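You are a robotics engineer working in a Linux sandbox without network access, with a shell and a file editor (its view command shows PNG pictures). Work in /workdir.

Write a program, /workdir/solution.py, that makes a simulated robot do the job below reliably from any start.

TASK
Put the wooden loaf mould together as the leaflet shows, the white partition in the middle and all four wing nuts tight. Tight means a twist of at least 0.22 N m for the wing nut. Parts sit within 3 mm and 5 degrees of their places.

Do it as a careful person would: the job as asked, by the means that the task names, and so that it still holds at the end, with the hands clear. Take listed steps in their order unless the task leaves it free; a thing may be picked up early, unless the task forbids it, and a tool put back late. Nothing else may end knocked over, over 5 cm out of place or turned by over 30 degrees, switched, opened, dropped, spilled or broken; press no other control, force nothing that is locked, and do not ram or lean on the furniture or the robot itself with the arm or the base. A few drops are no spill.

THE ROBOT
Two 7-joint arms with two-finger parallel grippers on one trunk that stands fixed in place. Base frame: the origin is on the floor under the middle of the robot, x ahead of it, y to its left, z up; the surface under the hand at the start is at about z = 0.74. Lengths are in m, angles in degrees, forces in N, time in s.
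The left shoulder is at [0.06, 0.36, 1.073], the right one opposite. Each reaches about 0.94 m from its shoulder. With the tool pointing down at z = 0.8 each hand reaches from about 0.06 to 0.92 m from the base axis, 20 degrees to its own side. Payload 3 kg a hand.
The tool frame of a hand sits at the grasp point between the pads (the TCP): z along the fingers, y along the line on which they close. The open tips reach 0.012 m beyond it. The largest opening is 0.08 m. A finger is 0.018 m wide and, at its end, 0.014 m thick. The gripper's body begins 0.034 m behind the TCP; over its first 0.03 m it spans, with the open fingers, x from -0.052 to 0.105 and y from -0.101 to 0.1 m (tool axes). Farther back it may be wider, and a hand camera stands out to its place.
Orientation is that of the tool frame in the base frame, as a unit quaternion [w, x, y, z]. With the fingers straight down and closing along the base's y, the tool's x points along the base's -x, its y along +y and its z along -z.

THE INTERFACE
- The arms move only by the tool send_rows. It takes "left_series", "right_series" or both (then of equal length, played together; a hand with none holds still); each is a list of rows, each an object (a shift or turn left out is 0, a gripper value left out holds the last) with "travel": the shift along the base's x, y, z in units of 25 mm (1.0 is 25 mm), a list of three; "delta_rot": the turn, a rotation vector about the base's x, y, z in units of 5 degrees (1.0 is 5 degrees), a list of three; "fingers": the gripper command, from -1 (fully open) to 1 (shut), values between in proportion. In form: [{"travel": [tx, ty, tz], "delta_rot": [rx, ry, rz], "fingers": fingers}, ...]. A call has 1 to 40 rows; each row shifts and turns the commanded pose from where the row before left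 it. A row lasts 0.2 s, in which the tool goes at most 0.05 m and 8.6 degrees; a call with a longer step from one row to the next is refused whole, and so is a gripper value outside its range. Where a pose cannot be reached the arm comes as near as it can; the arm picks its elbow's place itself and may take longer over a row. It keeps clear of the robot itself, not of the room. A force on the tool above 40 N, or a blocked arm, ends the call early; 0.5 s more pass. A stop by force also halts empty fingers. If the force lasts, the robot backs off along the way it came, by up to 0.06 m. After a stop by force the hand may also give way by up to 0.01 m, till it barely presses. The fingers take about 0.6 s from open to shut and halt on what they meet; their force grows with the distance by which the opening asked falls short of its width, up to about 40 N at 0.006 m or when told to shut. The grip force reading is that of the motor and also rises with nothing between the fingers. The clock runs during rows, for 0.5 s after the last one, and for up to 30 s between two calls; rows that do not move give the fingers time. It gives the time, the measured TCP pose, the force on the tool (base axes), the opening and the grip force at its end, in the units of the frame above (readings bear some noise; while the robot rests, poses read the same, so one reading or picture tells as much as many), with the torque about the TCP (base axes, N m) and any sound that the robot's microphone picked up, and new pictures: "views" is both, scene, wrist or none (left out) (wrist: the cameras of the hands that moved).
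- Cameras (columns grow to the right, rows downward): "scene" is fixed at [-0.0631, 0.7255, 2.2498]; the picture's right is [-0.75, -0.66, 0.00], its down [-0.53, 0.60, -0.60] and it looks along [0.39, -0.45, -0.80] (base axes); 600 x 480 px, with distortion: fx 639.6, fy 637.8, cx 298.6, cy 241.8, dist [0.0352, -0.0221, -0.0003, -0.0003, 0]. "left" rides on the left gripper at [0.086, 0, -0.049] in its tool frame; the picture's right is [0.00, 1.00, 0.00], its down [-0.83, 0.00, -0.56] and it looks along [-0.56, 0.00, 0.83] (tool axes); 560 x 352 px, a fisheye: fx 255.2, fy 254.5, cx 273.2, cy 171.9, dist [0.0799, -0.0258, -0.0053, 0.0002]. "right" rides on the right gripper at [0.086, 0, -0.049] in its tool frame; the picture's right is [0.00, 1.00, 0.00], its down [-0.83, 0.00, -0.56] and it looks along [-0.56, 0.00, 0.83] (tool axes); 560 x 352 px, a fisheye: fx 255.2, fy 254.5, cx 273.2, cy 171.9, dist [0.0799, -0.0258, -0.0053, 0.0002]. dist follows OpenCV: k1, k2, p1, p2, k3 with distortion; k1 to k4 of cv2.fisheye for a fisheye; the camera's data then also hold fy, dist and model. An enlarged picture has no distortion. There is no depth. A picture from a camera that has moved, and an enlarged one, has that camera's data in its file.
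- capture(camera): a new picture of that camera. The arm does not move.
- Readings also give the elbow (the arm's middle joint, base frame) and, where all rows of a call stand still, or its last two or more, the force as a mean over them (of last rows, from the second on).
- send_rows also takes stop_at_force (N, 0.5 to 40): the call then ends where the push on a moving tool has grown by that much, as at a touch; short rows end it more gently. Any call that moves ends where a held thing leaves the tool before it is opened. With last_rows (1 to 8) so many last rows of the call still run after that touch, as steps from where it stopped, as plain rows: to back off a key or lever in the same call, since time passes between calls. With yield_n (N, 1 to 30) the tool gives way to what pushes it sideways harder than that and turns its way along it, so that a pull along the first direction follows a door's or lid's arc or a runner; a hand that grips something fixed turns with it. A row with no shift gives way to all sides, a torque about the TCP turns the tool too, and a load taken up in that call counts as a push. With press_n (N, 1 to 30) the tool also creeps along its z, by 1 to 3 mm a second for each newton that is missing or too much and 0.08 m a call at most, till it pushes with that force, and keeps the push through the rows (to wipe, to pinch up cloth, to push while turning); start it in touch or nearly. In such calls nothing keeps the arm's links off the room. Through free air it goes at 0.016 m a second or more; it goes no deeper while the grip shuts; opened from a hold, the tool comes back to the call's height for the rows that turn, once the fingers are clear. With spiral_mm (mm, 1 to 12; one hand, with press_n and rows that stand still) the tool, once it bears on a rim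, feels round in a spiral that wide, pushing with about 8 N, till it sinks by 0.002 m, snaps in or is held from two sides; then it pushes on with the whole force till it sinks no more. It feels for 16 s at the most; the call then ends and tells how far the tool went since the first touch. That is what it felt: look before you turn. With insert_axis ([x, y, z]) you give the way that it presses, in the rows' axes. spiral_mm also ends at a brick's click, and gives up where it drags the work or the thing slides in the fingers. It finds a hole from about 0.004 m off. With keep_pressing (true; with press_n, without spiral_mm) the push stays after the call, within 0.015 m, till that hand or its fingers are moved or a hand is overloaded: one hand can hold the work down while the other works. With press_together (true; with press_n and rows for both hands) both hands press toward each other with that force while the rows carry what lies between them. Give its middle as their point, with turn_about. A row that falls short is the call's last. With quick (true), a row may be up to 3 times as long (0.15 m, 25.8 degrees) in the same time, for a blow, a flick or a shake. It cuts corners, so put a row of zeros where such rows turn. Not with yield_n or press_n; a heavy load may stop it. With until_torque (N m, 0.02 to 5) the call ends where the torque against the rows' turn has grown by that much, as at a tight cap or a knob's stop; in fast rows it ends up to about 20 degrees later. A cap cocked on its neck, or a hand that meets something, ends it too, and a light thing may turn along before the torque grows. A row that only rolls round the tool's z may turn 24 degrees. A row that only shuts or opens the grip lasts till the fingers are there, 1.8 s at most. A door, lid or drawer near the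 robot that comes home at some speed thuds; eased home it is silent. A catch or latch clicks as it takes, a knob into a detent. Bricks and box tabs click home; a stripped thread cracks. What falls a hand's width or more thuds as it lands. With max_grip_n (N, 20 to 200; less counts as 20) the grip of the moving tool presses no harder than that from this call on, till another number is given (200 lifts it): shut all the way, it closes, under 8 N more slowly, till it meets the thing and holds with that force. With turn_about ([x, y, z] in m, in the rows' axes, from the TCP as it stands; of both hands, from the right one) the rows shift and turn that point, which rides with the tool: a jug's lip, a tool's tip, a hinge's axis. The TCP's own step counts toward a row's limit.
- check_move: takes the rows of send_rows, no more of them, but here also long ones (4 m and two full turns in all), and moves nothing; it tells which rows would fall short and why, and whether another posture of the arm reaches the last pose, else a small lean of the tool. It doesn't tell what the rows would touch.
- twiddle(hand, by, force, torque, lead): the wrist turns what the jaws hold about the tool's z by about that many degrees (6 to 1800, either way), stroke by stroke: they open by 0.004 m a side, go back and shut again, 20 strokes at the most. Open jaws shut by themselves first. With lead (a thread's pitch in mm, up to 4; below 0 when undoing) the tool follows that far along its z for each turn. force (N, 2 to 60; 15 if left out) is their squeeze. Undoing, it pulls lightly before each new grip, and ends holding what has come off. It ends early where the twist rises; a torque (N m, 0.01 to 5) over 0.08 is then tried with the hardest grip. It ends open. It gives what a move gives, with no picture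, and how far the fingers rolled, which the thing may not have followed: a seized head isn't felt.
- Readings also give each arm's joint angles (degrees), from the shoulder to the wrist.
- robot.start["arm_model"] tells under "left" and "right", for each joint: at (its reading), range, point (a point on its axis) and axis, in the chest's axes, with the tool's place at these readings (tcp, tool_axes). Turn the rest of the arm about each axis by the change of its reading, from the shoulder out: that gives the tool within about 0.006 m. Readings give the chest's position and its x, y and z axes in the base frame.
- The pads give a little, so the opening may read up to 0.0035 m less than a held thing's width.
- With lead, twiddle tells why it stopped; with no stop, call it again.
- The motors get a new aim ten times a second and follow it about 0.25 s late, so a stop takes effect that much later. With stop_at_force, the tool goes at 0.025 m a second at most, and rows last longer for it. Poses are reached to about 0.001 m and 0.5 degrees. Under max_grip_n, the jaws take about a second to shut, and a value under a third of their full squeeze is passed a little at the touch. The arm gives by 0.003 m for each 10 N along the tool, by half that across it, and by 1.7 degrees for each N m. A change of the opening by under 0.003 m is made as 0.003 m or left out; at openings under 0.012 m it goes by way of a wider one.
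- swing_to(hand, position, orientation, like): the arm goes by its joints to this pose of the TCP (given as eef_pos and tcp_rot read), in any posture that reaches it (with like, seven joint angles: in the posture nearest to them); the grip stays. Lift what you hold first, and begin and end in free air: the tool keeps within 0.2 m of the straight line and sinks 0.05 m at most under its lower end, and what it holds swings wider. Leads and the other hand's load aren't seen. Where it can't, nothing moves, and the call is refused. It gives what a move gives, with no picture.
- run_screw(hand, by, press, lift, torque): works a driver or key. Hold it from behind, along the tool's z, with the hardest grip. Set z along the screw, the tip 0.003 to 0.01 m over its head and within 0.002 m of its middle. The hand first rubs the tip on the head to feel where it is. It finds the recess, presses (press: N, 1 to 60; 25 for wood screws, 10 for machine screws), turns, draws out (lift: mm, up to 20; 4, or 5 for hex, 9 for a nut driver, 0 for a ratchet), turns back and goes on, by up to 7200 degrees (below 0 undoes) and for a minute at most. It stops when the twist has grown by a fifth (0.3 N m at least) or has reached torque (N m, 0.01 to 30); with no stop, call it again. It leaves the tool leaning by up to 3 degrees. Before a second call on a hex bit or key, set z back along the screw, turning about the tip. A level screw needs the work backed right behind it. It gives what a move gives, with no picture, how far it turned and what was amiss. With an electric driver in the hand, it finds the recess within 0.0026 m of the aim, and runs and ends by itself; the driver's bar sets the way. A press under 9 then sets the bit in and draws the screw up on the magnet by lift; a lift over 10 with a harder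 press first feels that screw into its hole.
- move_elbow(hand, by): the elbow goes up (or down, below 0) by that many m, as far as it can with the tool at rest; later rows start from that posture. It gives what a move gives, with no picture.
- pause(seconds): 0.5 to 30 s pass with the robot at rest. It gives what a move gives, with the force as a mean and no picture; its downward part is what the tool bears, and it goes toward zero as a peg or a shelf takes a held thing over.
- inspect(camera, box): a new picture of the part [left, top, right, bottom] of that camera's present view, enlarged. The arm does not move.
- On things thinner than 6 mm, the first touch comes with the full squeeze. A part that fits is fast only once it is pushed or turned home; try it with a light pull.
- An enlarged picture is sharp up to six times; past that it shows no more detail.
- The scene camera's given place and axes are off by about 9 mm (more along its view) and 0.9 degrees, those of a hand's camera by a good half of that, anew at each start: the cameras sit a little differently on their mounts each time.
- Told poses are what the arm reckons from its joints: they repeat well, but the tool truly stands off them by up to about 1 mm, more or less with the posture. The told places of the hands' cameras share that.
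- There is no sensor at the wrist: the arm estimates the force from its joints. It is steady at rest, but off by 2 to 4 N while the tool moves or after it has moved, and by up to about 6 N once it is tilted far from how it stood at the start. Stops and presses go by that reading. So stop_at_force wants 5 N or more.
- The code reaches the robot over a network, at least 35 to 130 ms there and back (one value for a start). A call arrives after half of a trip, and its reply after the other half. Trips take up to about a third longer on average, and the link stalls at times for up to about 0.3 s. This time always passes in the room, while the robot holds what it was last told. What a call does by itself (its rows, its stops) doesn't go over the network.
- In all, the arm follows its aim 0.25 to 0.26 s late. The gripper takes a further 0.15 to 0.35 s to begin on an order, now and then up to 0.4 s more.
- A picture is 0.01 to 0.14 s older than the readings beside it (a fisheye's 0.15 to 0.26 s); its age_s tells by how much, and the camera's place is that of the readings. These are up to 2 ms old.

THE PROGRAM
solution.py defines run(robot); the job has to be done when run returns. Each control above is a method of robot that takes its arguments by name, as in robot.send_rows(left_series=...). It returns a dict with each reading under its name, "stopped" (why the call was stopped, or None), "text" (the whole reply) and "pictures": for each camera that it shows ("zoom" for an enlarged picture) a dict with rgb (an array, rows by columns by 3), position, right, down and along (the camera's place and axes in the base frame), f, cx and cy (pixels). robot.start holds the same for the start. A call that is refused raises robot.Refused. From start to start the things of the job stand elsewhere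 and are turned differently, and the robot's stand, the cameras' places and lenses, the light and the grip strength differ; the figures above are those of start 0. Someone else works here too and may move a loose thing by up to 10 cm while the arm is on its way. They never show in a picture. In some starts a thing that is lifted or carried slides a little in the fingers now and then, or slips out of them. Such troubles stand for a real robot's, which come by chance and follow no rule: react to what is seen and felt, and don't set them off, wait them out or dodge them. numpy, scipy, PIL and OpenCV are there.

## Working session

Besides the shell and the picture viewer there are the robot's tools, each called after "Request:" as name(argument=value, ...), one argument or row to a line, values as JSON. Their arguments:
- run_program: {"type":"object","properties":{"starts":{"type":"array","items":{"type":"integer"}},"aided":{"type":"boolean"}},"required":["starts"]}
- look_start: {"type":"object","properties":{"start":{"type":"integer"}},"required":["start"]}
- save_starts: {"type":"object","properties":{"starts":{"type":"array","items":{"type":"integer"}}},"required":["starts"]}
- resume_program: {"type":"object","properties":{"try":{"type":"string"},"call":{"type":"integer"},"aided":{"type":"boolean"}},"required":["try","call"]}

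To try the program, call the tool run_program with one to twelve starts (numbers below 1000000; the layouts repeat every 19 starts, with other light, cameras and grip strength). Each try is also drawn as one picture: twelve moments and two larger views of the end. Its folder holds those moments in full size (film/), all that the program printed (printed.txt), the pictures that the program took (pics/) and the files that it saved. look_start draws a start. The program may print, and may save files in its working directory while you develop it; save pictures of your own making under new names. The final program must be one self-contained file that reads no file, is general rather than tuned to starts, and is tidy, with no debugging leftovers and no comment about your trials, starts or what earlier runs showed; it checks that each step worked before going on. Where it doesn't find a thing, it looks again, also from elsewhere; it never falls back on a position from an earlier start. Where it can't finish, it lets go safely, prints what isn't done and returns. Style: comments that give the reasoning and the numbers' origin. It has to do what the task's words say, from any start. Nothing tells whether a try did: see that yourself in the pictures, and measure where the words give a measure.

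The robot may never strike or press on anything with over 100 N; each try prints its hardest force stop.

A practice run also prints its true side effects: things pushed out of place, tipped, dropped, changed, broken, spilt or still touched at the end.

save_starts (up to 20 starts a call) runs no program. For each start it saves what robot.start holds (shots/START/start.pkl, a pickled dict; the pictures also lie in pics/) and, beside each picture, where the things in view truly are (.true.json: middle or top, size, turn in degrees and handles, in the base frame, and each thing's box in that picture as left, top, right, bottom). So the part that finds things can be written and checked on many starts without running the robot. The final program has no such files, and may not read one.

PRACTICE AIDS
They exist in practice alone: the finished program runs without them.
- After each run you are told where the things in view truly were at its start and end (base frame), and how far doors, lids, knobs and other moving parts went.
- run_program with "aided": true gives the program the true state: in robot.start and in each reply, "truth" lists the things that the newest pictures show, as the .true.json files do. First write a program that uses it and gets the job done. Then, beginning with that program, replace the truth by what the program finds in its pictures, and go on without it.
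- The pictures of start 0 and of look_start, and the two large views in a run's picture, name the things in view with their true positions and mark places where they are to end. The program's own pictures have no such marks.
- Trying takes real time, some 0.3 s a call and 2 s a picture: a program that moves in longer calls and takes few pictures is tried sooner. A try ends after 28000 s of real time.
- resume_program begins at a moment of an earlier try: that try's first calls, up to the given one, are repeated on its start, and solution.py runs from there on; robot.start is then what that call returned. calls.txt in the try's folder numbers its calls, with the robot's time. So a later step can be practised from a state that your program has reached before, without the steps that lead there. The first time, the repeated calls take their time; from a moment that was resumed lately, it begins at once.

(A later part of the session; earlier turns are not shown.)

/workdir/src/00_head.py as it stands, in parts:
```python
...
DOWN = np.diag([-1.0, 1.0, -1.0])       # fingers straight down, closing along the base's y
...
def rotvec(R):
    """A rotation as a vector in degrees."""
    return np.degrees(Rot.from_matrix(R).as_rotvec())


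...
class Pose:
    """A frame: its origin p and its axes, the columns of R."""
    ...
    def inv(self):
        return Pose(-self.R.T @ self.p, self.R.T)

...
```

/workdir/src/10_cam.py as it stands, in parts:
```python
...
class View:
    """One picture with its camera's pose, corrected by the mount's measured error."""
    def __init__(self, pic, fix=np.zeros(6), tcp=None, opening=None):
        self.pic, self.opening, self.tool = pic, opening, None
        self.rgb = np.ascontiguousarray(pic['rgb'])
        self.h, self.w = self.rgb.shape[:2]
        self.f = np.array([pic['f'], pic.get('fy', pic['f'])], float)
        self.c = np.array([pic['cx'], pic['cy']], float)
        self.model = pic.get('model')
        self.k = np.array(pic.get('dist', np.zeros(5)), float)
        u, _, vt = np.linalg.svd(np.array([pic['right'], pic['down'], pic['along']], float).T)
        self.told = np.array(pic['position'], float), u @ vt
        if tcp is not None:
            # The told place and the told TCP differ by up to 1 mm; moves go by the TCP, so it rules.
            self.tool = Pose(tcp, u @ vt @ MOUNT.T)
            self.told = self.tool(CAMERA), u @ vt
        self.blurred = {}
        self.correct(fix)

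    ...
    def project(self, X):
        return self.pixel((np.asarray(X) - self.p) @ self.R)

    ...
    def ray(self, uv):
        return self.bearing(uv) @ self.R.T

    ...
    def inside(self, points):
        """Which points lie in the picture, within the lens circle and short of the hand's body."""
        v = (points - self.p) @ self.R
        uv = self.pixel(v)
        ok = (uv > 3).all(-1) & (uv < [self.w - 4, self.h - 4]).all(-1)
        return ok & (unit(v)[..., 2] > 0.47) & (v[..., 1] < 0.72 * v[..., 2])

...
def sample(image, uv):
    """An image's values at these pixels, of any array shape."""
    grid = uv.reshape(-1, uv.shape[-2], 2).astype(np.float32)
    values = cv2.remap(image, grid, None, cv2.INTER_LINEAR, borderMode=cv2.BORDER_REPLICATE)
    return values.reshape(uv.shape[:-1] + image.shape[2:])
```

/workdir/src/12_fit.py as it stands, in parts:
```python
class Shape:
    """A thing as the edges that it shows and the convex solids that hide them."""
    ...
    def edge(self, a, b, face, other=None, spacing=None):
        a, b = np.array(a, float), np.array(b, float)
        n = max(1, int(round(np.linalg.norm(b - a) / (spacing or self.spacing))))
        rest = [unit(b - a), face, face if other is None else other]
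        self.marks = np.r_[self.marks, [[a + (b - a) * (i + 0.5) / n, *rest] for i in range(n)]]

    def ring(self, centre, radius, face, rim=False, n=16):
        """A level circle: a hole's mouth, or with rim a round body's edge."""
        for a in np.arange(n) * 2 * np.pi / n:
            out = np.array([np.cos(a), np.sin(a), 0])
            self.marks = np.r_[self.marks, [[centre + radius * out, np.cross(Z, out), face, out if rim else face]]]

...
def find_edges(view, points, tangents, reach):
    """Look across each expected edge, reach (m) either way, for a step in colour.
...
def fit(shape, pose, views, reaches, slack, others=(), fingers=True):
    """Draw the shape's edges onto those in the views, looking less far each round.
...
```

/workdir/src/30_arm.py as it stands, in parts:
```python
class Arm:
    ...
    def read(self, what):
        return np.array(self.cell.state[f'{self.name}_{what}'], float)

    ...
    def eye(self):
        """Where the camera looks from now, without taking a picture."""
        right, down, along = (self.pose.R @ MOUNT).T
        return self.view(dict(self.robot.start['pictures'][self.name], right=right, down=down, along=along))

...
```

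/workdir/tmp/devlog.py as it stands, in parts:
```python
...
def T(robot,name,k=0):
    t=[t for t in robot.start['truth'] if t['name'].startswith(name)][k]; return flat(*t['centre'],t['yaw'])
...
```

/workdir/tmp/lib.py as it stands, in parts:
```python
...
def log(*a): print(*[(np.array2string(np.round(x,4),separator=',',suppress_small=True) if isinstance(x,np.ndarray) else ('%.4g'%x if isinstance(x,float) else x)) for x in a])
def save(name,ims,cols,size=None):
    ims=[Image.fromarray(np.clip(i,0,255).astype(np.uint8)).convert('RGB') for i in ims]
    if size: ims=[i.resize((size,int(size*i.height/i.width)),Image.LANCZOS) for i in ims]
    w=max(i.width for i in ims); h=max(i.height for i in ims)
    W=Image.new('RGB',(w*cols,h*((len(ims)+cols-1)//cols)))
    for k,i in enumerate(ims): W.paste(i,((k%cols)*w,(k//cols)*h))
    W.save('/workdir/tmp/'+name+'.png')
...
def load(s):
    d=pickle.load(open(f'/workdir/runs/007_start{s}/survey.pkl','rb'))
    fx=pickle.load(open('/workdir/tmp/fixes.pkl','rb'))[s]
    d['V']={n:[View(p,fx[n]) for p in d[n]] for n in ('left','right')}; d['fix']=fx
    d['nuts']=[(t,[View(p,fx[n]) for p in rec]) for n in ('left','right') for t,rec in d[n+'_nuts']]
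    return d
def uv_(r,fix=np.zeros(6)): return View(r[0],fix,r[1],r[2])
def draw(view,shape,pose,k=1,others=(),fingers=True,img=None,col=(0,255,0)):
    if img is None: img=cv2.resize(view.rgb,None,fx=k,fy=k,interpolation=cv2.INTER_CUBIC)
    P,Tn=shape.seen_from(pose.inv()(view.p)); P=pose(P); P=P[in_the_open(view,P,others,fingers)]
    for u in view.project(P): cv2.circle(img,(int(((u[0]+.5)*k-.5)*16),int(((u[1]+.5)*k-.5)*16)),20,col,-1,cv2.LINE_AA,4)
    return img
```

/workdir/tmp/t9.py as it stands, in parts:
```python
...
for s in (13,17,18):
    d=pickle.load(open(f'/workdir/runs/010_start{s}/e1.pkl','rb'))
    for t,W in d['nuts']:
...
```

View /workdir/tmp/a.png

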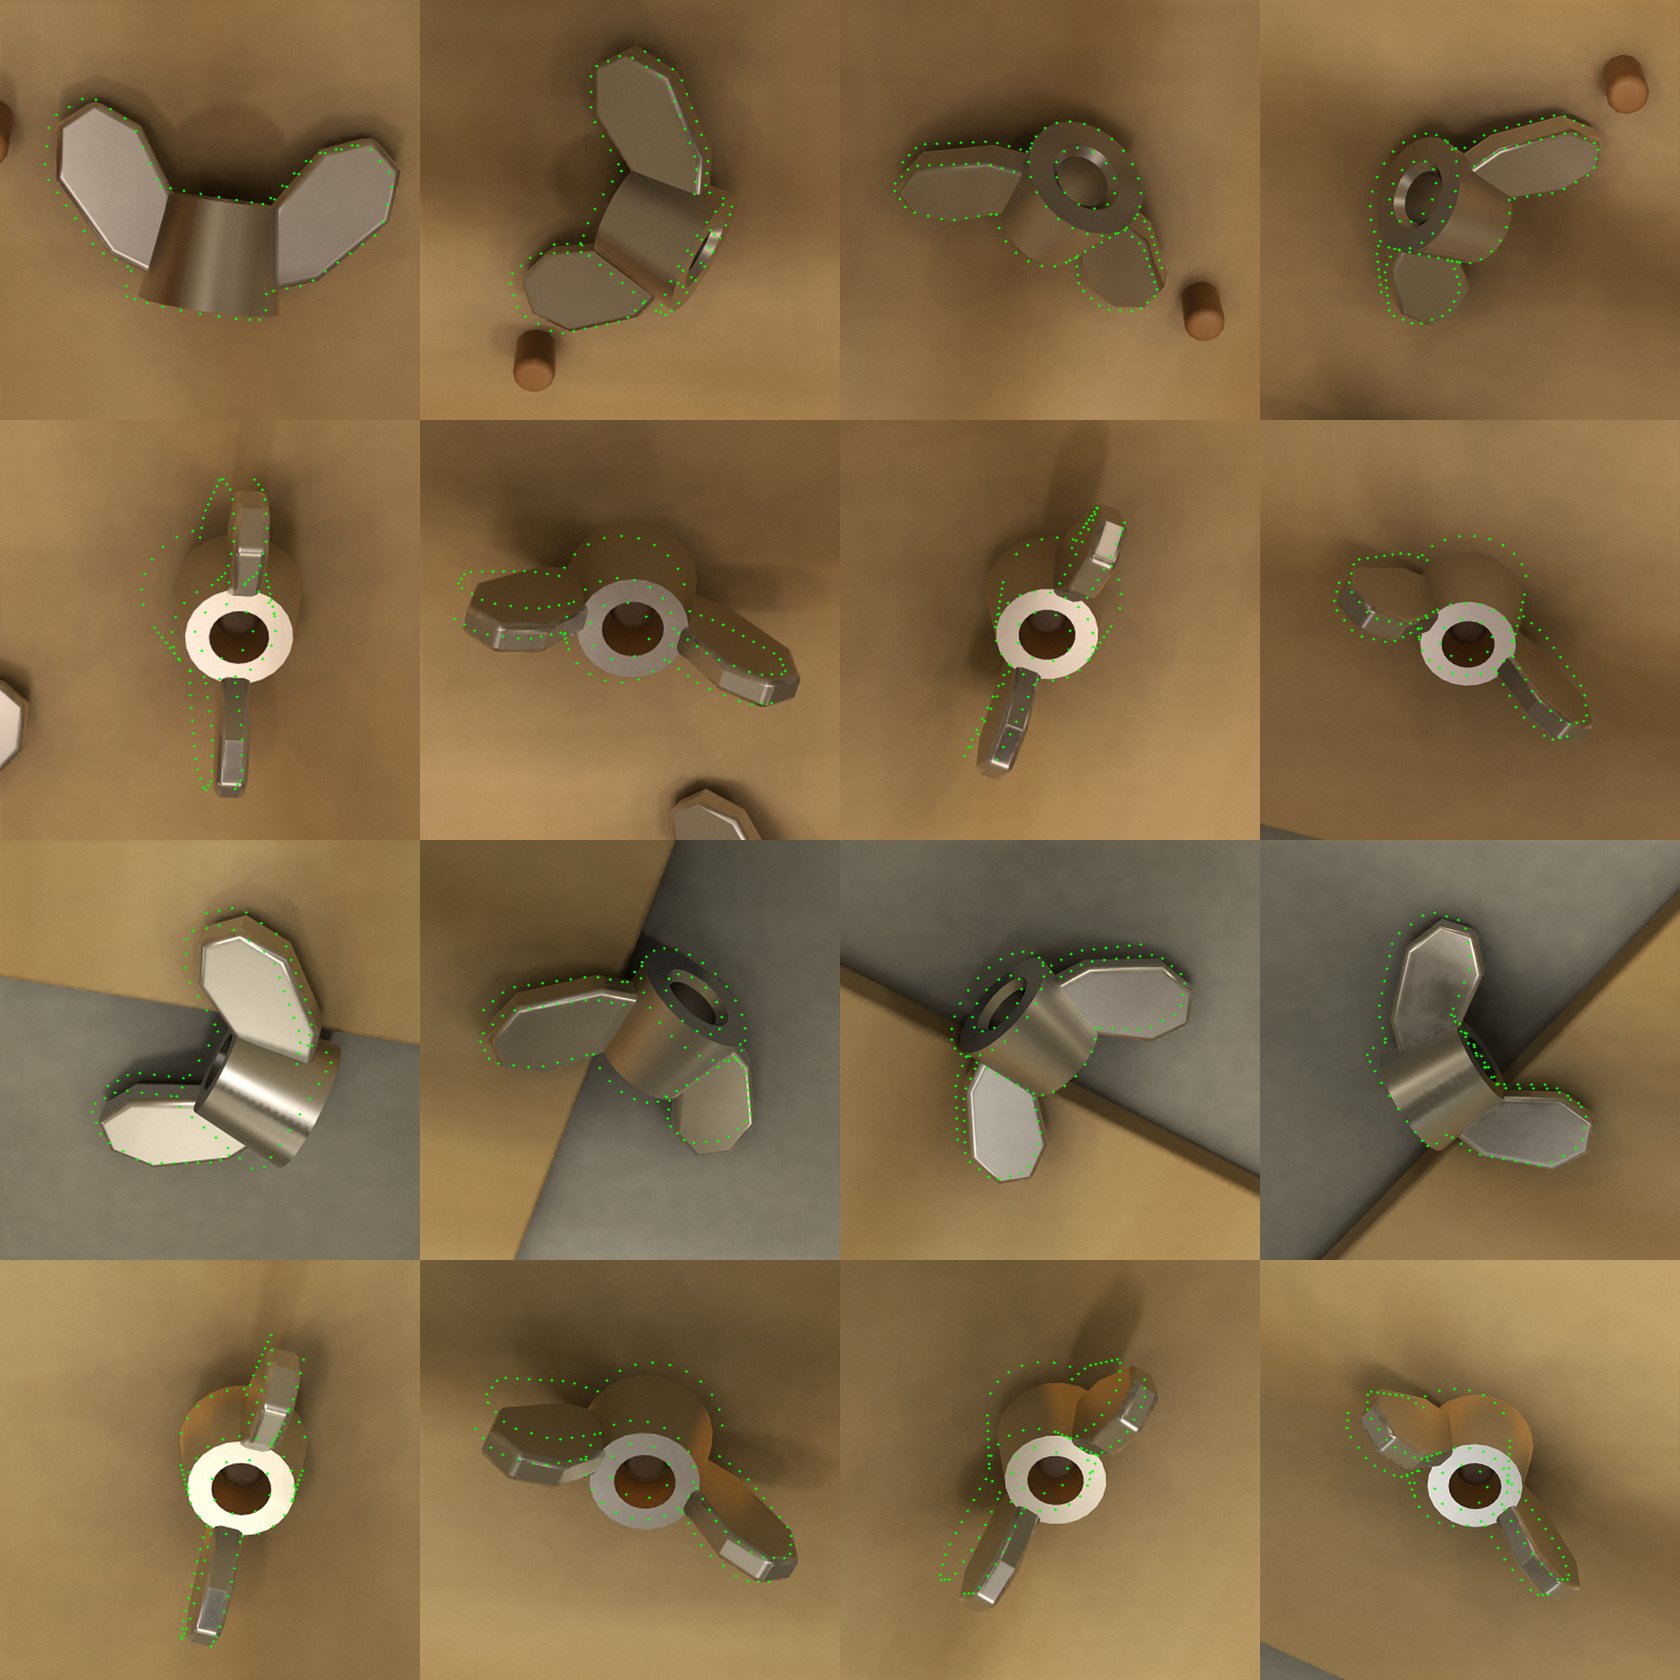

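```bash
cd /workdir; cat > tmp/t10.py <<'EOF'
exec(open('/workdir/tmp/lib.py').read())
ims=[]
for s in (8,15):
    g=pickle.load(open(f'/workdir/runs/009_start{s}/geo.pkl','rb'))
    for r in g['left']['fingers']:
        ims.append(255*(r[0]['rgb']/255.)**0.6); log(r[2],r[0]['f'])
save('a',[ims[i] for i in (0,1,2,3,4,5)],3)
EOF
python3 tmp/t10.py
```

```text
0.0801 959
0.0801 954.3
0.0399 1060
0.0399 1049
0.012 1120
0.012 1118
0.08 801.8
0.08 782.9
0.04 910.8
0.04 890.5
0.012 986.7
0.012 971
```

View /workdir/tmp/a.png

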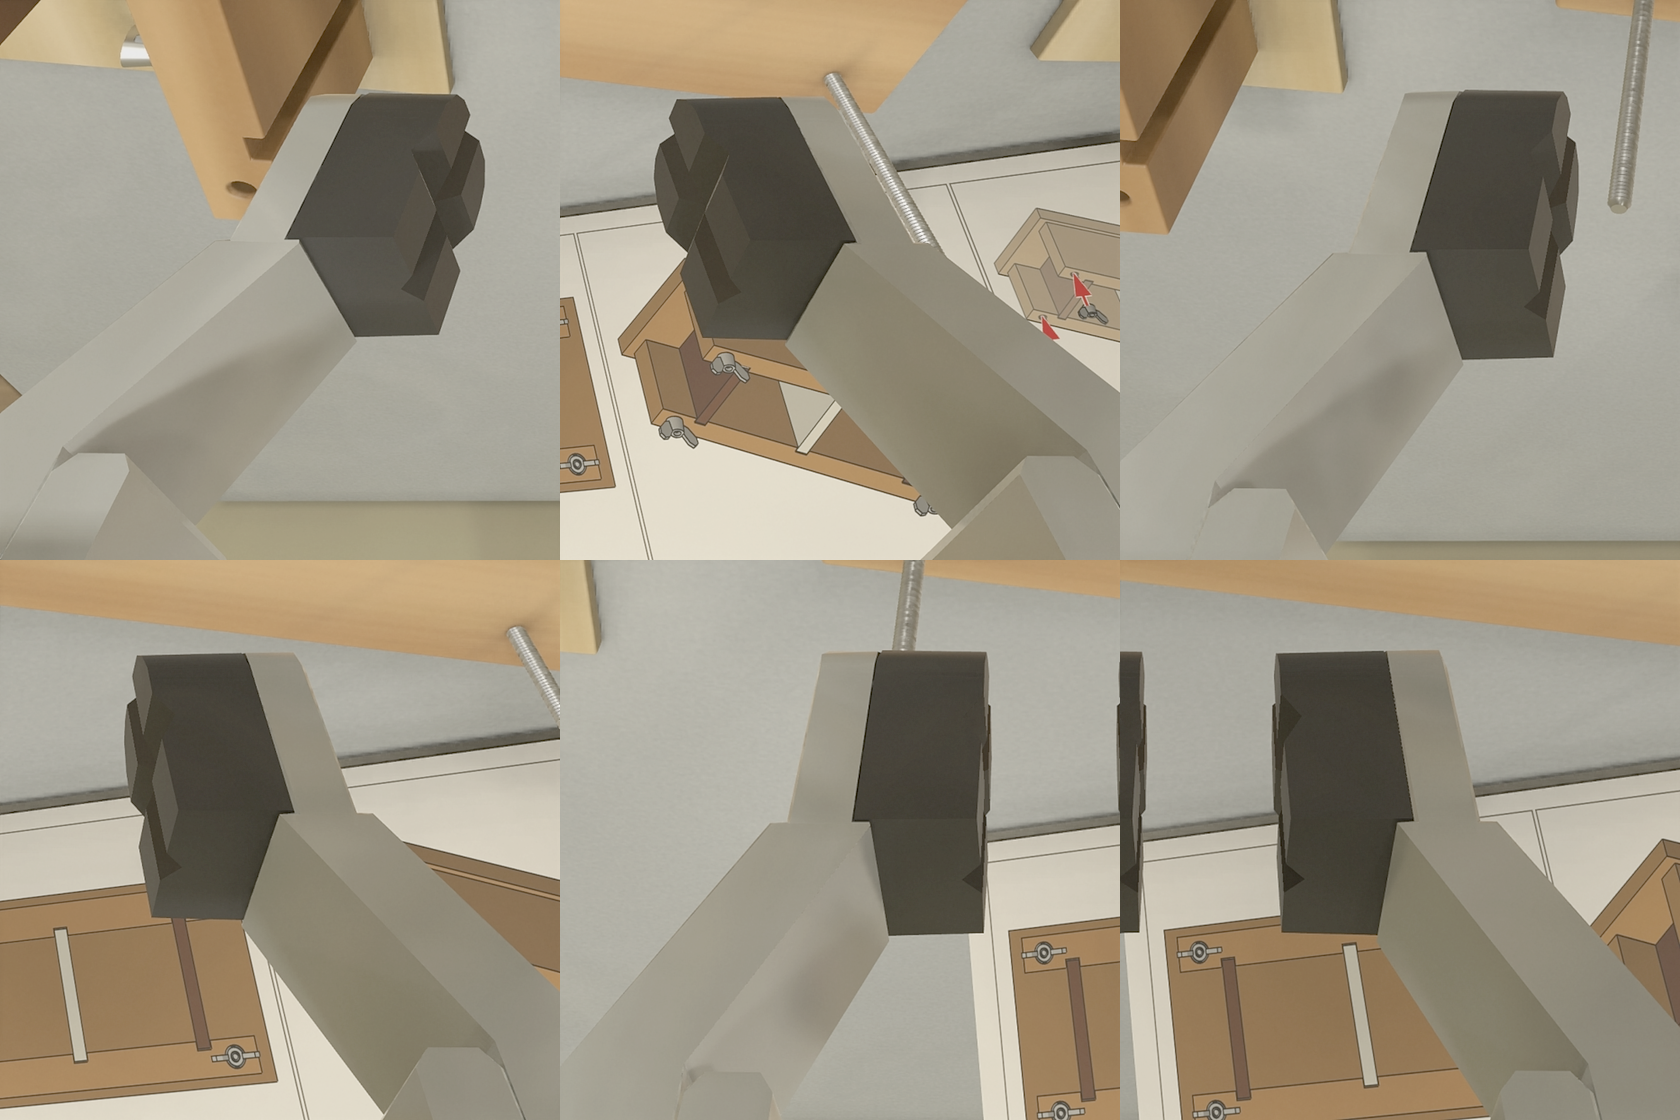

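```bash
cd /workdir; cat > tmp/t10.py <<'EOF'
exec(open('/workdir/tmp/lib.py').read())
def pads(op,g):
    w,zt,zb,y0,y1,y2,y3=g/1000
    sh=Shape(0.001)
    for s in (-1,1):
        P=lambda x,y,z:[x,s*(op/2+y),z]
        sh.edge(P(w,0.002,zt),P(w,y0-0.001,zt),X)
        sh.edge(P(w,y0,zt),P(w,y1,zb),X)
        sh.edge(P(w,y2,zb),P(-w,y3,zb),-Z)
        sh.edge(P(-w,0.002,zb),P(-w,y3-0.001,zb),-Z)
    return sh
D=[]
for s in (8,15,18):
    g=pickle.load(open(f'/workdir/runs/009_start{s}/geo.pkl','rb'))
    for arm in ('left','right'): D.append([uv_(r,g[arm]['fix']) for r in g[arm]['fingers']])
geo=np.array([8.8,12.4,-5.5,8.3,8.8,7.7,7.7]); sh=np.zeros((len(D),3))
for reach in (0.002,0.0012,0.0006,0.0004,0.0003):
    S=[]
    for i,V in enumerate(D):
        for v in V:
            p=v.tool@Pose(sh[i]/1000); m=pads(v.opening,geo).marks; P=p(m[:,0]); ok=v.inside(P)
            half=len(m)//2; ok&=(np.arange(len(m))//half==(V.index(v)%2))
            S.append((i,v,ok,[len(m)],*find_edges(v,P[ok],m[ok,1]@p.R.T,reach)))
    g0=geo.copy()
    def res(x):
        r=[]
        for i,v,ok,n,uv,ac,sc,stn in S:
            m0=pads(v.opening,g0).marks[:,0]
            if v.opening not in cache: cache[v.opening]=(m0,[(pads(v.opening,g0+e*1e-4).marks[:,0]-m0)/1e-4 for e in np.eye(7)])
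            m0,J=cache[v.opening]; m=m0+np.tensordot(x[:7]-g0,J,1)
            p=v.tool@Pose(x[7+3*i:10+3*i]/1000)
            r.append(((v.project(p(m[ok]))-uv)*ac).sum(1)*sc*stn*1000)
        return np.r_[np.concatenate(r),x[7:]*0.03]
    cache={}
    o=least_squares(res,np.r_[geo,sh.ravel()],loss='cauchy',f_scale=reach*200,max_nfev=8); geo=o.x[:7]; sh=o.x[7:].reshape(-1,3)
    log(geo,np.median(np.abs(o.fun)))
log(sh)
save('a',[draw(v,pads(v.opening,geo),v.tool@Pose(sh[0]/1000),fingers=False) for v in D[0][:3]],3)
EOF
time python3 tmp/t10.py
```

```text
[ 8.3649,13.0943,-5.7812, 9.3356, 9.5034, 8.0865, 8.0452] 0.05058
[ 8.3173,12.9873,-5.8208, 9.435 , 9.4649, 8.0425, 8.0464] 0.03441
[ 8.3259,12.891 ,-5.8259, 9.4363, 9.4369, 8.0296, 8.035 ] 0.02838
[ 8.3289,12.8567,-5.8285, 9.4354, 9.4307, 8.0256, 8.033 ] 0.02734
[ 8.332 ,12.8455,-5.8297, 9.4353, 9.4262, 8.0232, 8.0296] 0.02621
[[-0.1243, 0.9111,-0.2269],
 [-0.1043, 0.5959,-0.0068],
 [ 0.2088, 0.713 ,-0.024 ],
 [-0.351 , 0.5873,-0.2117],
 [ 0.1172, 0.7682, 0.2679],
 [-0.3519, 0.8359, 0.1977]]
real	0m16.199s
user	0m18.614s
sys	0m0.272s
```

View /workdir/tmp/a.png

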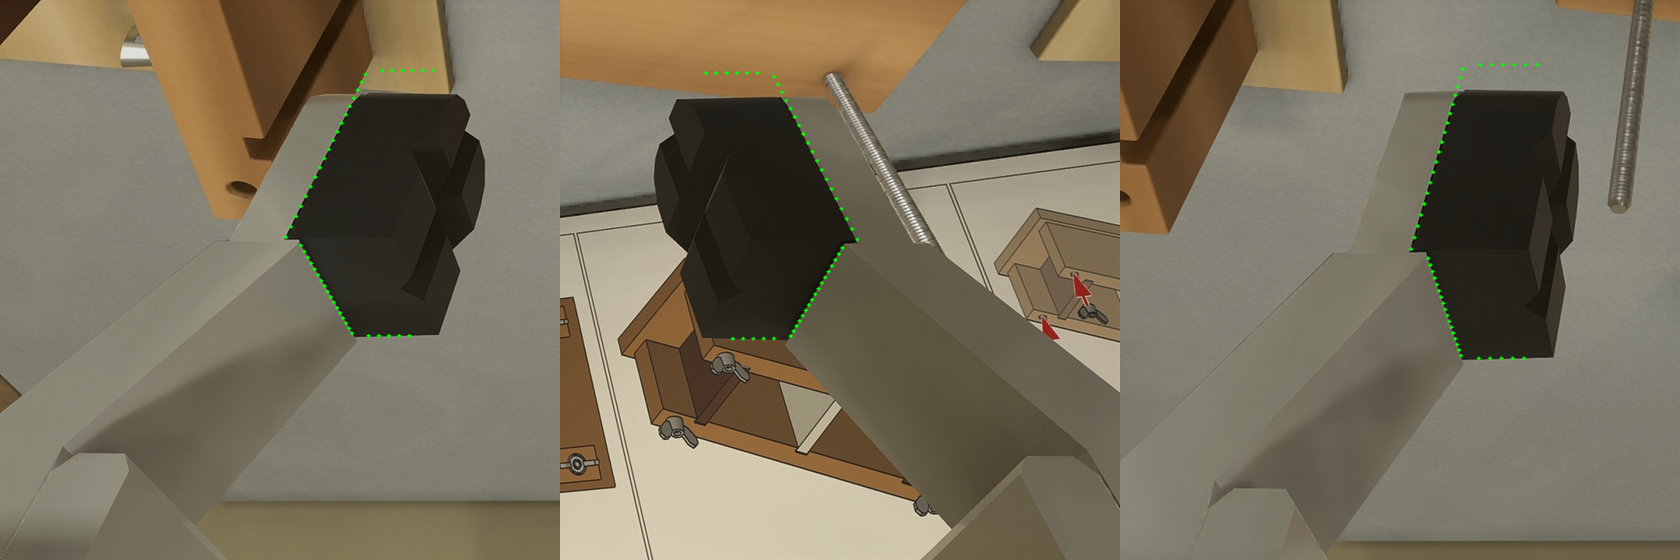

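```bash
cd /workdir; sed -i 's/geo=np.array(\[8.8,12.4,-5.5,8.3,8.8,7.7,7.7\])/geo=np.array([8.33,9.3,-5.83,9.43,9.43,8.03,8.03])/; s/for reach in (0.002,0.0012,0.0006,0.0004,0.0003)/for reach in (0.0015,0.0006,0.0003)/' tmp/t10.py; python3 tmp/t10.py; cat > tmp/t11.py <<'EOF'
exec(open('/workdir/tmp/lib.py').read())
def pads(op,g=np.array([8.33,9.3,-5.83,9.43,9.43,8.03,8.03])):
    w,zt,zb,y0,y1,y2,y3=g/1000
    sh=Shape(0.001)
    for s in (-1,1):
        P=lambda x,y,z:[x,s*(op/2+y),z]
        sh.edge(P(w,y0,zt),P(w,y1,zb),X)
        sh.edge(P(w,y2,zb),P(-w,y3,zb),-Z)
        sh.edge(P(-w,0.002,zb),P(-w,y3-0.001,zb),-Z)
    return sh
def onestud():
    sh=Shape(1); sh.cones.append((np.array([0,0,-0.076]),0.003,0.074,0.003,16)); sh.ring(0*Z,0.0021,Z,n=12); return sh
ST=onestud()
for s in (13,16,17,18):
    d=pickle.load(open(f'/workdir/runs/010_start{s}/e1.pkl','rb'))
    log('start',s,d['fix'])
    for k in ('over','touch','rolled','open'):
        v=uv_(d[k],d['fix']); p,sup,n=fit(pads(v.opening),v.tool,[v],(0.002,0.001,0.0005,0.0003),np.array([.003]*3+[0]*3),fingers=False)
        log(k,v.opening,v.tool.inv()(p.p)*1000,sup,n,'told cam - tcp cam',(v.pic['position']-v.told[0])*1000, v.tool.R.T@(v.pic['position']-v.told[0])*1000)
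    for W in d['studs']:
        W=[uv_(r,d['fix']) for r in W]; p=Pose(np.mean([v.tool.p for v in W],0)-0.08*Z)
        p,sup,n=fit(ST,p,W,(0.003,0.0015,0.001,0.0006),np.array([.003]*3+[0]*3))
        out=[]
        for v in W:
            q,su,_=fit(ST,p,[v],(0.0015,0.001,0.0005,0.0003),np.array([.003,.003,0]+[0]*3)); out.append(v.tool.R.T@(q.p-p.p)*1000)
        log(p.p,sup,np.array(out)[:,:2].round(2).tolist())
EOF
python3 tmp/t11.py
```

```text
[ 8.3814, 9.6706,-5.8918, 9.3924, 9.3861, 8.0341, 8.0234] 0.05
[ 8.315 , 9.8797,-5.8306, 9.4395, 9.4404, 8.027 , 8.0334] 0.03773
[ 8.3252, 9.8523,-5.8339, 9.4302, 9.4308, 8.0202, 8.0293] 0.03412
[[-0.1318, 0.9117,-0.231 ],
 [-0.0847, 0.5948,-0.0024],
 [ 0.2755, 0.7188,-0.0187],
 [-0.3589, 0.5887,-0.2156],
 [ 0.1222, 0.7687, 0.2694],
 [-0.3798, 0.8377, 0.1943]]
start 13 [-0.0018, 0.0029, 0.0085,-0.0063,-0.0063,-0.0024]
over 0.0348 [-0.104 , 0.8301, 0.2063] 0.9283 74 told cam - tcp cam [-0.1652, 0.5733,-0.5757] [-0.0629,-0.5931, 0.5759]
touch 0.0346 [0.0162,0.8294,0.15  ] 0.9477 74 told cam - tcp cam [-0.544 , 0.5212,-0.3759] [-0.4474,-0.6051, 0.3777]
rolled 0.0348 [-0.1453, 0.8165, 0.205 ] 0.9546 74 told cam - tcp cam [-0.0927, 0.8757,-0.6753] [0.7345,0.477 ,0.6815]
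open 0.0456 [0.1086,0.8307,0.0805] 0.9352 74 told cam - tcp cam [-0.191 , 0.857 ,-0.6339] [0.7829,0.3871,0.6402]
[ 0.7859,-0.0691, 0.8318] 0.3706 [[0.11, 0.41], [0.09, 0.21], [-0.04, 0.02], [-1.32, 0.11]]
[0.5707,0.0744,0.8316] 0.4288 [[-0.1, -0.4], [0.73, 0.53], [-0.04, 0.01], [-1.5, 0.04]]
[ 0.5531,-0.0283, 0.8316] 0.3933 [[-0.4, 0.8], [0.77, 0.25], [-0.02, -0.0], [-1.39, 0.1]]
start 16 [ 0.0014, 0.0014,-0.0034,-0.002 ,-0.0062, 0.0038]
over 0 [-1.1504,-0.0246, 0.5407] 0.5047 74 told cam - tcp cam [ 0.6722,-0.7636,-0.781 ] [0.7196,0.7217,0.7786]
touch 0 [-0.362 ,-0.0917, 0.1501] 0.5056 74 told cam - tcp cam [ 0.7198,-0.9521,-0.4637] [0.7769,0.907 ,0.462 ]
rolled 0 [-1.223 ,-0.0108, 0.6726] 0.5095 74 told cam - tcp cam [ 0.7601,-1.2547,-0.4076] [ 1.275 ,-0.7442, 0.3726]
open 0.0465 [-0.6925, 1.0927, 0.4201] 0.9013 72 told cam - tcp cam [ 0.6098,-0.8742,-0.7226] [ 0.9037,-0.5959, 0.6975]
[0.8025,0.0507,0.8335] 0.5341 [[0.43, 0.01], [-0.04, -0.04], [-0.03, 0.03], [0.07, -0.07]]
[ 0.5554,-0.0246, 0.834 ] 0.6284 [[1.12, -0.0], [-0.03, -0.02], [-0.04, -0.04], [-0.01, -0.0]]
[0.5672,0.0786,0.8338] 0.5989 [[1.5, 0.0], [0.05, 0.06], [0.11, 0.04], [-0.1, -0.17]]
start 17 [0.0068,0.0034,0.0038,0.0114,0.0017,0.0084]
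over 0.0345 [-1.1881, 0.8174, 0.0707] 0.9323 74 told cam - tcp cam [ 0.606 ,-0.1375,-0.7375] [0.5583,0.2686,0.739 ]
touch 0.0345 [-1.2039, 0.8227, 0.0805] 0.9203 74 told cam - tcp cam [ 0.5311,-0.3814,-0.4024] [0.4312,0.4896,0.4048]
rolled 0.0345 [-1.1667, 0.7685, 0.104 ] 0.917 74 told cam - tcp cam [ 1.0569,-0.0029,-0.3572] [-0.7162, 0.7772, 0.3573]
open 0.0455 [-1.1955, 0.7739, 0.1224] 0.9412 74 told cam - tcp cam [ 1.0868,-0.1497,-0.2685] [-0.8431, 0.7016, 0.2695]
[ 0.7579,-0.0995, 0.8327] 0.2721 [[0.41, -0.42], [0.42, -0.27], [-1.09, -0.01], [-0.02, -0.01]]
[0.5901,0.0972,0.8329] 0.4004 [[-0.58, -0.33], [0.88, 0.37], [-0.04, -0.03], [0.01, 0.06]]
[0.545 ,0.0033,0.833 ] 0.3905 [[-0.53, -0.25], [-0.23, 0.1], [-0.29, -0.05], [-1.55, -0.03]]
start 18 [ 0.0018, 0.0021,-0.0002,-0.0026, 0.0074,-0.005 ]
over 0.0348 [-0.0692, 0.8255, 0.5228] 0.9386 74 told cam - tcp cam [-0.436 , 0.7562,-0.6538] [-0.2996,-0.8211, 0.6522]
touch 0.0348 [-0.1157, 0.8193, 0.5602] 0.9103 74 told cam - tcp cam [-0.2376, 0.9151,-0.5989] [-0.0781,-0.9425, 0.5985]
rolled 0.0348 [-0.1431, 0.812 , 0.5956] 0.9518 74 told cam - tcp cam [-0.3932, 0.7265,-0.7288] [0.8129,0.1599,0.726 ]
open 0.0458 [-0.1044, 0.8174, 0.5661] 0.9522 74 told cam - tcp cam [-0.3892, 0.5371,-0.3387] [0.663 ,0.0421,0.3366]
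[0.5637,0.208 ,0.8313] 0.3989 [[0.07, 0.08], [0.89, 0.31], [0.05, -0.02], [0.16, 0.04]]
[ 0.6514,-0.0346, 0.8323] 0.3277 [[0.03, 1.64], [0.43, 0.77], [-0.11, 0.0], [-0.49, -0.01]]
[ 0.5484,-0.0279, 0.8321] 0.2872 [[-0.58, 0.78], [0.15, -0.17], [-0.01, 0.92], [-0.28, 0.24]]
```

```bash
cd /workdir; cat > tmp/t12.py <<'EOF'
exec(open('/workdir/tmp/lib.py').read())
def onestud():
    sh=Shape(1); sh.cones.append((np.array([0,0,-0.076]),0.003,0.074,0.003,16)); sh.ring(0*Z,0.0021,Z,n=12); return sh
ST=onestud(); ims=[]
for s in (13,17,18):
    d=pickle.load(open(f'/workdir/runs/010_start{s}/e1.pkl','rb'))
    for W in d['studs'][2:]:
        W=[uv_(r,d['fix']) for r in W]; p=Pose(np.mean([v.tool.p for v in W],0)-0.08*Z)
        p,sup,n=fit(ST,p,W,(0.003,0.0015,0.001,0.0006),np.array([.003]*3+[0]*3))
        for v in W:
            im=draw(v,ST,p,k=2); u=(v.project(p.p)*2).astype(int); ims.append(im[max(0,u[1]-330):u[1]+70,u[0]-200:u[0]+200])
            log(v.tool.p,v.pic['position'],np.array(v.pic['along']),rotvec(v.tool.R@DOWN.T))
save('a',ims,4)
EOF
python3 tmp/t12.py
```

```text
[ 0.5525,-0.028 , 0.9116] [0.6279,0.014 ,0.9601] [-0.4955,-0.2696,-0.8257] [  -0.2094,   0.0521,-151.3397]
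[ 0.5526,-0.028 , 0.9112] [ 0.6061,-0.0943, 0.9597] [-0.3518, 0.4371,-0.8278] [ -0.0508,  0.1057,128.74  ]
[ 0.5529,-0.0282, 0.912 ] [ 0.4957,-0.092 , 0.9599] [ 0.3712, 0.4256,-0.8253] [ 0.229 ,-0.105 ,48.6717]
[ 0.5531,-0.0278, 0.9116] [0.4794,0.0173,0.9601] [ 0.4795,-0.2901,-0.8282] [  0.0066,  0.1162,-31.1347]
[0.545 ,0.0032,0.9121] [0.6183,0.0488,0.9605] [-0.4742,-0.3005,-0.8276] [   0.1424,  -0.271 ,-147.9657]
[0.5448,0.0031,0.9117] [ 0.603 ,-0.0608, 0.9601] [-0.3776, 0.417 ,-0.8268] [  0.0478,  0.0032,132.1365]
[0.5449,0.0029,0.9123] [ 0.4924,-0.0652, 0.9605] [ 0.347 , 0.4449,-0.8257] [ 0.0032,-0.1675,52.148 ]
[0.5449,0.0031,0.9116] [0.4692,0.0434,0.9597] [ 0.501 ,-0.2629,-0.8246] [  0.0069, -0.2646,-27.7905]
[ 0.5486,-0.0276, 0.911 ] [0.6231,0.0144,0.9598] [-0.4902,-0.2715,-0.8283] [   0.1889,  -0.076 ,-151.1447]
[ 0.5482,-0.0279, 0.9109] [ 0.6021,-0.0942, 0.9589] [-0.3545, 0.439 ,-0.8257] [  0.1403, -0.1349,128.9912]
[ 0.5483,-0.0275, 0.9107] [ 0.4916,-0.0921, 0.9586] [ 0.3728, 0.4253,-0.8248] [-0.0908,-0.3124,49.0614]
[ 0.5488,-0.0277, 0.9114] [0.4748,0.0174,0.96  ] [ 0.4811,-0.2913,-0.8269] [ -0.0672, -0.0045,-31.1014]
```

View /workdir/tmp/a.png

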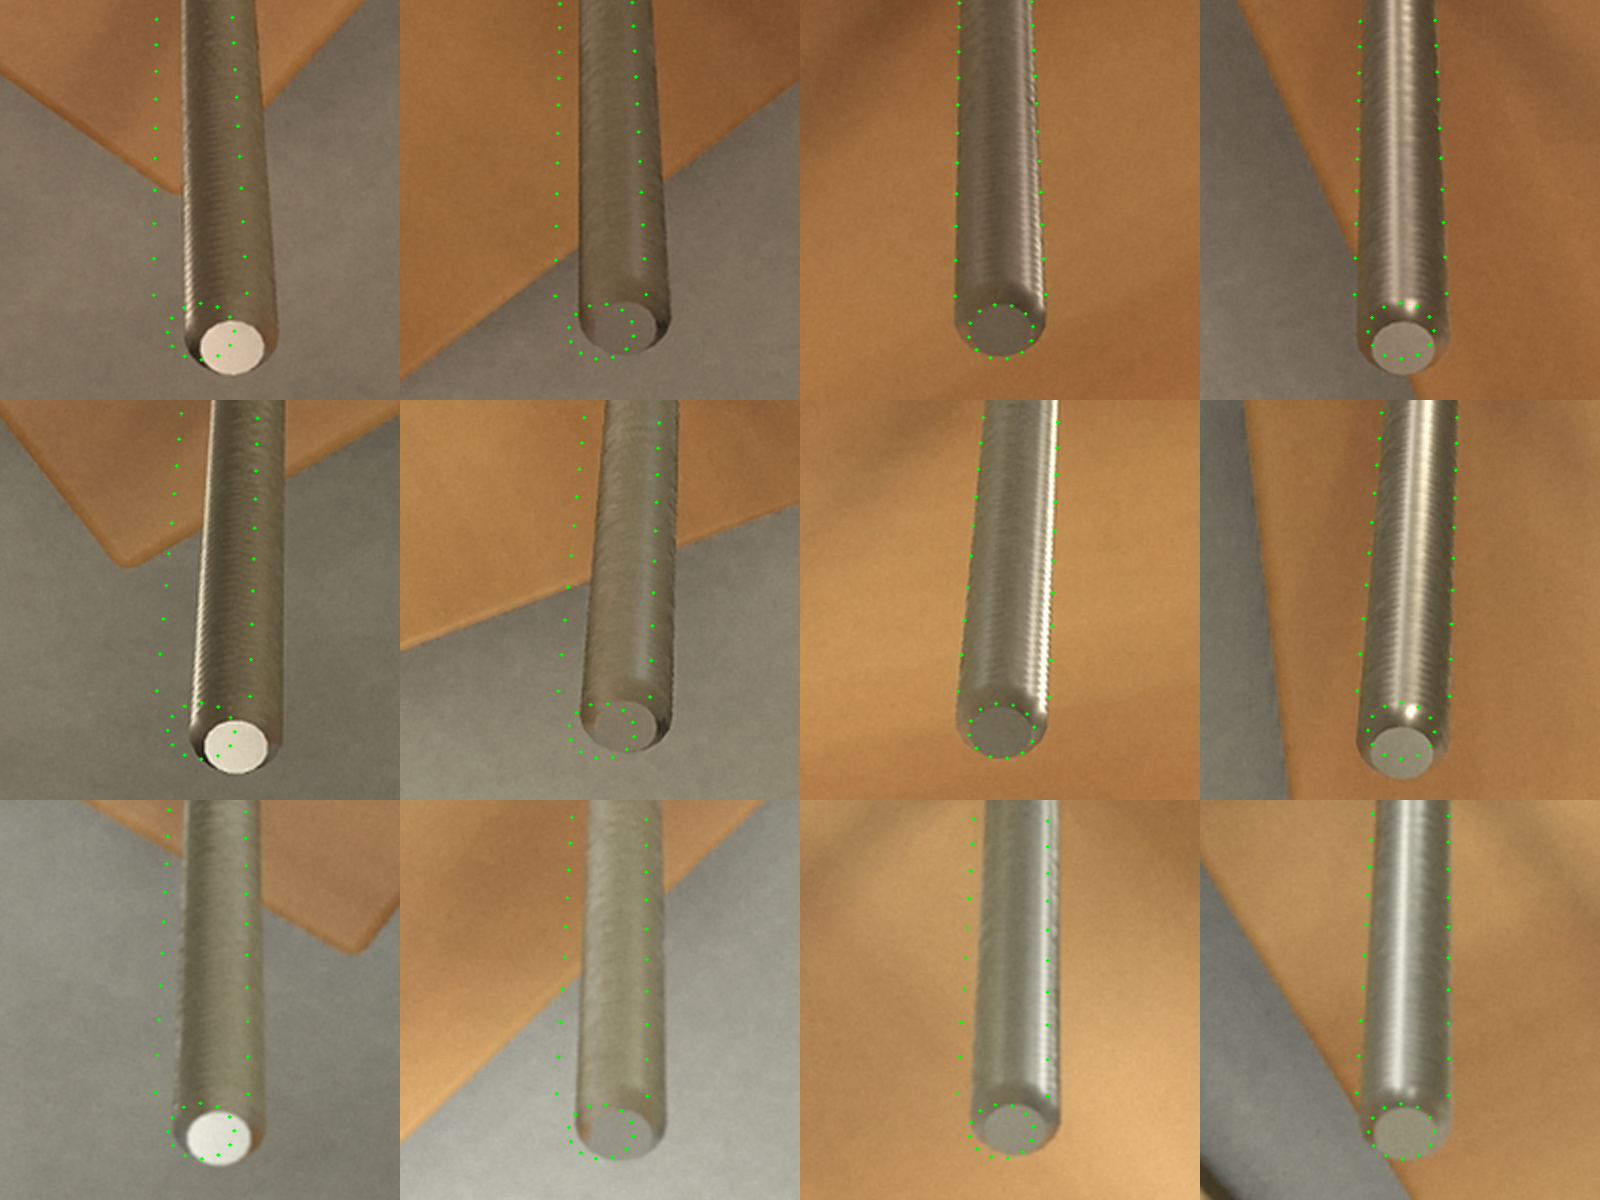

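```bash
cd /workdir; ls runs/010_start13/pics | head -40 | tr '\n' ' '; cat runs/010_start13/pics/$(ls runs/010_start13/pics | grep zoom | grep json | head -1) | tr -d ' \n' | head -c 700; echo; cat > tmp/t13.py <<'EOF'
exec(open('/workdir/tmp/lib.py').read())
import json,os
def rd(f):
    j=json.load(open(f[:-4]+'.json')); j['rgb']=np.array(Image.open(f).convert('RGB')); return View(j)
for s in (13,17):
    fs=sorted(glob.glob(f'/workdir/runs/010_start{s}/pics/*.png'))
    for f0,f1 in zip(fs,fs[1:]):
        if 'zoom' in f1 and 'zoom' not in f0 and 'scene' not in f0:
            a,b=rd(f0),rd(f1)
            uv=np.stack(np.meshgrid(np.arange(b.w),np.arange(b.h)),-1).astype(float)
            w=sample(a.rgb,a.project(b.p+b.ray(uv)))
            g0=cv2.GaussianBlur(cv2.cvtColor(w,cv2.COLOR_RGB2GRAY).astype(np.float32),(0,0),3); g1=cv2.GaussianBlur(cv2.cvtColor(b.rgb,cv2.COLOR_RGB2GRAY).astype(np.float32),(0,0),4)
            try: cc,M=cv2.findTransformECC(g0,g1,np.eye(2,3,dtype=np.float32),cv2.MOTION_AFFINE)
            except Exception: continue
            sh=M@[280,280,1]-280
            log(os.path.basename(f1),a.project(b.p+b.ray(np.array([280,280.]))).round(0),'shift in fisheye px',sh/b.f*a.f,(b.p-a.p)*1000,rotvec(a.R.T@b.R).round(2),cc)
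EOF
python3 tmp/t13.py | head -50
```

```text
000_left.json 000_left.png 000_right.json 000_right.png 000_scene.json 000_scene.png 006_right.json 006_right.png 010_right.json 010_right.png 013_right.json 013_right.png 017_right.json 017_right.png 021_right.json 021_right.png 024_right.json 024_right.png 028_right.json 028_right.png 032_right.json 032_right.png 033_zoom.json 033_zoom.png 036_right.json 036_right.png 037_zoom.json 037_zoom.png 041_right.json 041_right.png 042_zoom.json 042_zoom.png 045_right.json 045_right.png 046_zoom.json 046_zoom.png 050_right.json 050_right.png 051_zoom.json 051_zoom.png {"position":[0.8696,-0.0489,0.9603],"right":[0.228,-0.9737,-0.0036],"down":[-0.8038,-0.1902,0.5637],"along":[-0.5496,-0.1256,-0.826],"f":1230.8,"cx":247.1,"cy":446.0,"age_s":0.198}
033_zoom.png [280.,138.] shift in fisheye px [0.4212,0.3813] [0.,0.,0.] [-0., 0., 0.] 0.9512
037_zoom.png [277.,138.] shift in fisheye px [0.679 ,0.4719] [0.,0.,0.] [-0.,-0.,-0.] 0.9881
042_zoom.png [277.,137.] shift in fisheye px [0.4746,0.549 ] [0.,0.,0.] [-0.,-0., 0.] 0.9783
046_zoom.png [277.,138.] shift in fisheye px [0.8975,0.7791] [0.,0.,0.] [ 0., 0.,-0.] 0.9782
051_zoom.png [278.,136.] shift in fisheye px [0.5984,0.3024] [0.,0.,0.] [0.,0.,0.] 0.9632
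055_zoom.png [276.,137.] shift in fisheye px [0.3301,0.4223] [ 0. ,-0.1, 0. ] [0.,0.,0.] 0.9382
060_zoom.png [276.,136.] shift in fisheye px [ 0.2587,-0.3184] [0.,0.,0.] [-0., 0.,-0.] 0.9673
064_zoom.png [276.,138.] shift in fisheye px [0.795 ,0.7726] [0.,0.,0.] [-0.,-0., 0.] 0.978
069_zoom.png [279.,137.] shift in fisheye px [0.4614,0.4967] [0.,0.,0.] [0.,0.,0.] 0.9491
073_zoom.png [277.,137.] shift in fisheye px [0.4088,0.2188] [0. ,0. ,0.1] [-0.,-0.,-0.] 0.968
078_zoom.png [277.,136.] shift in fisheye px [0.3317,0.4299] [0.,0.,0.] [-0., 0.,-0.] 0.9846
082_zoom.png [276.,137.] shift in fisheye px [0.5743,0.6203] [0.,0.,0.] [ 0.,-0.,-0.] 0.9808
087_zoom.png [278.,147.] shift in fisheye px [0.4137,0.408 ] [ 0. ,-0.1, 0. ] [-0.,-0., 0.] 0.9649
091_zoom.png [279.,145.] shift in fisheye px [0.4062,0.4981] [0.,0.,0.] [0.,0.,0.] 0.9762
096_zoom.png [279.,145.] shift in fisheye px [0.5465,0.4363] [0.,0.,0.] [0.,0.,0.] 0.9653
100_zoom.png [279.,146.] shift in fisheye px [0.7719,0.3433] [0.,0.,0.] [0.,0.,0.] 0.9592
105_zoom.png [275.,146.] shift in fisheye px [0.5719,0.4986] [0.,0.,0.] [0.,0.,0.] 0.9607
109_zoom.png [278.,147.] shift in fisheye px [0.4404,0.4335] [0.,0.,0.] [ 0.,-0.,-0.] 0.9729
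114_zoom.png [278.,146.] shift in fisheye px [0.6025,0.5838] [0.,0.,0.] [0.,0.,0.] 0.9739
118_zoom.png [279.,146.] shift in fisheye px [0.6139,0.5672] [0.,0.,0.] [-0.,-0., 0.] 0.9745
129_zoom.png [268.,282.] shift in fisheye px [0.467 ,0.1748] [0.,0.,0.] [-0.,-0., 0.] 0.989
137_zoom.png [297.,269.] shift in fisheye px [0.3548,0.2601] [0.,0.,0.] [-0.01,-0.  ,-0.  ] 0.9927
145_zoom.png [286.,260.] shift in fisheye px [0.5507,0.6555] [0.,0.,0.] [-0.,-0., 0.] 0.9428
149_zoom.png [287.,260.] shift in fisheye px [0.5705,0.6112] [0.,0.,0.] [-0.,-0., 0.] 0.951
159_zoom.png [284.,183.] shift in fisheye px [0.5231,0.5263] [0. ,0. ,0.1] [-0., 0., 0.] 0.9802
033_zoom.png [264.,142.] shift in fisheye px [0.4637,0.0319] [0.,0.,0.] [ 0.,-0., 0.] 0.96
037_zoom.png [262.,142.] shift in fisheye px [0.7484,0.3759] [0.,0.,0.] [-0., 0.,-0.] 0.9888
042_zoom.png [263.,142.] shift in fisheye px [0.467 ,0.5356] [0.,0.,0.] [0.,0.,0.] 0.9757
046_zoom.png [263.,142.] shift in fisheye px [0.8067,0.3076] [0.,0.,0.] [ 0.,-0., 0.] 0.9665
051_zoom.png [262.,142.] shift in fisheye px [0.6764,0.4502] [0.,0.,0.] [-0.,-0., 0.] 0.9616
055_zoom.png [262.,141.] shift in fisheye px [ 0.4437,-0.1603] [0.,0.,0.] [ 0.  ,-0.01, 0.  ] 0.9508
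060_zoom.png [261.,140.] shift in fisheye px [ 0.4772,-0.0216] [0.,0.,0.] [0.,0.,0.] 0.9493
064_zoom.png [260.,142.] shift in fisheye px [0.6829,0.8618] [0.,0.,0.] [ 0.,-0.,-0.] 0.9689
069_zoom.png [262.,141.] shift in fisheye px [0.5124,0.4485] [0. ,0.1,0. ] [-0., 0.,-0.] 0.9581
073_zoom.png [261.,141.] shift in fisheye px [0.5729,0.0957] [0.,0.,0.] [ 0., 0.,-0.] 0.967
078_zoom.png [262.,142.] shift in fisheye px [0.598 ,0.3627] [0.,0.,0.] [0.,0.,0.] 0.9795
082_zoom.png [262.,142.] shift in fisheye px [0.5386,0.5302] [0.,0.,0.] [-0., 0., 0.] 0.9768
087_zoom.png [263.,150.] shift in fisheye px [0.6452,0.3592] [ 0. ,-0.1, 0. ] [0.,0.,0.] 0.9441
091_zoom.png [262.,150.] shift in fisheye px [0.2954,0.418 ] [0.,0.,0.] [0.,0.,0.] 0.9732
096_zoom.png [262.,150.] shift in fisheye px [0.6555,0.6725] [0.,0.,0.] [0.,0.,0.] 0.975
100_zoom.png [261.,150.] shift in fisheye px [0.4691,0.1678] [0.,0.,0.] [0.,0.,0.] 0.8781
105_zoom.png [260.,150.] shift in fisheye px [0.6553,0.4812] [0.,0.,0.] [0.,0.,0.] 0.9702
109_zoom.png [262.,151.] shift in fisheye px [0.6004,0.452 ] [-0.1, 0. , 0. ] [0.,0.,0.] 0.9834
114_zoom.png [263.,151.] shift in fisheye px [0.5246,0.527 ] [ 0. , 0. ,-0.1] [0.,0.,0.] 0.9766
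118_zoom.png [262.,150.] shift in fisheye px [0.5442,0.5179] [0.,0.,0.] [ 0., 0.,-0.] 0.974
129_zoom.png [240.,282.] shift in fisheye px [0.4926,0.1817] [0.,0.,0.] [0.,0.,0.] 0.9833
137_zoom.png [261.,271.] shift in fisheye px [0.533 ,0.3229] [0.,0.,0.] [ 0.  ,-0.01, 0.01] 0.9936
145_zoom.png [250.,265.] shift in fisheye px [0.645 ,0.6515] [0.,0.,0.] [0.01,0.  ,0.01] 0.981
149_zoom.png [250.,265.] shift in fisheye px [0.6171,0.5691] [0.,0.,0.] [0.,0.,0.] 0.9836
159_zoom.png [259.,188.] shift in fisheye px [0.6294,0.6662] [0.,0.,0.] [-0., 0.,-0.] 0.9734
```

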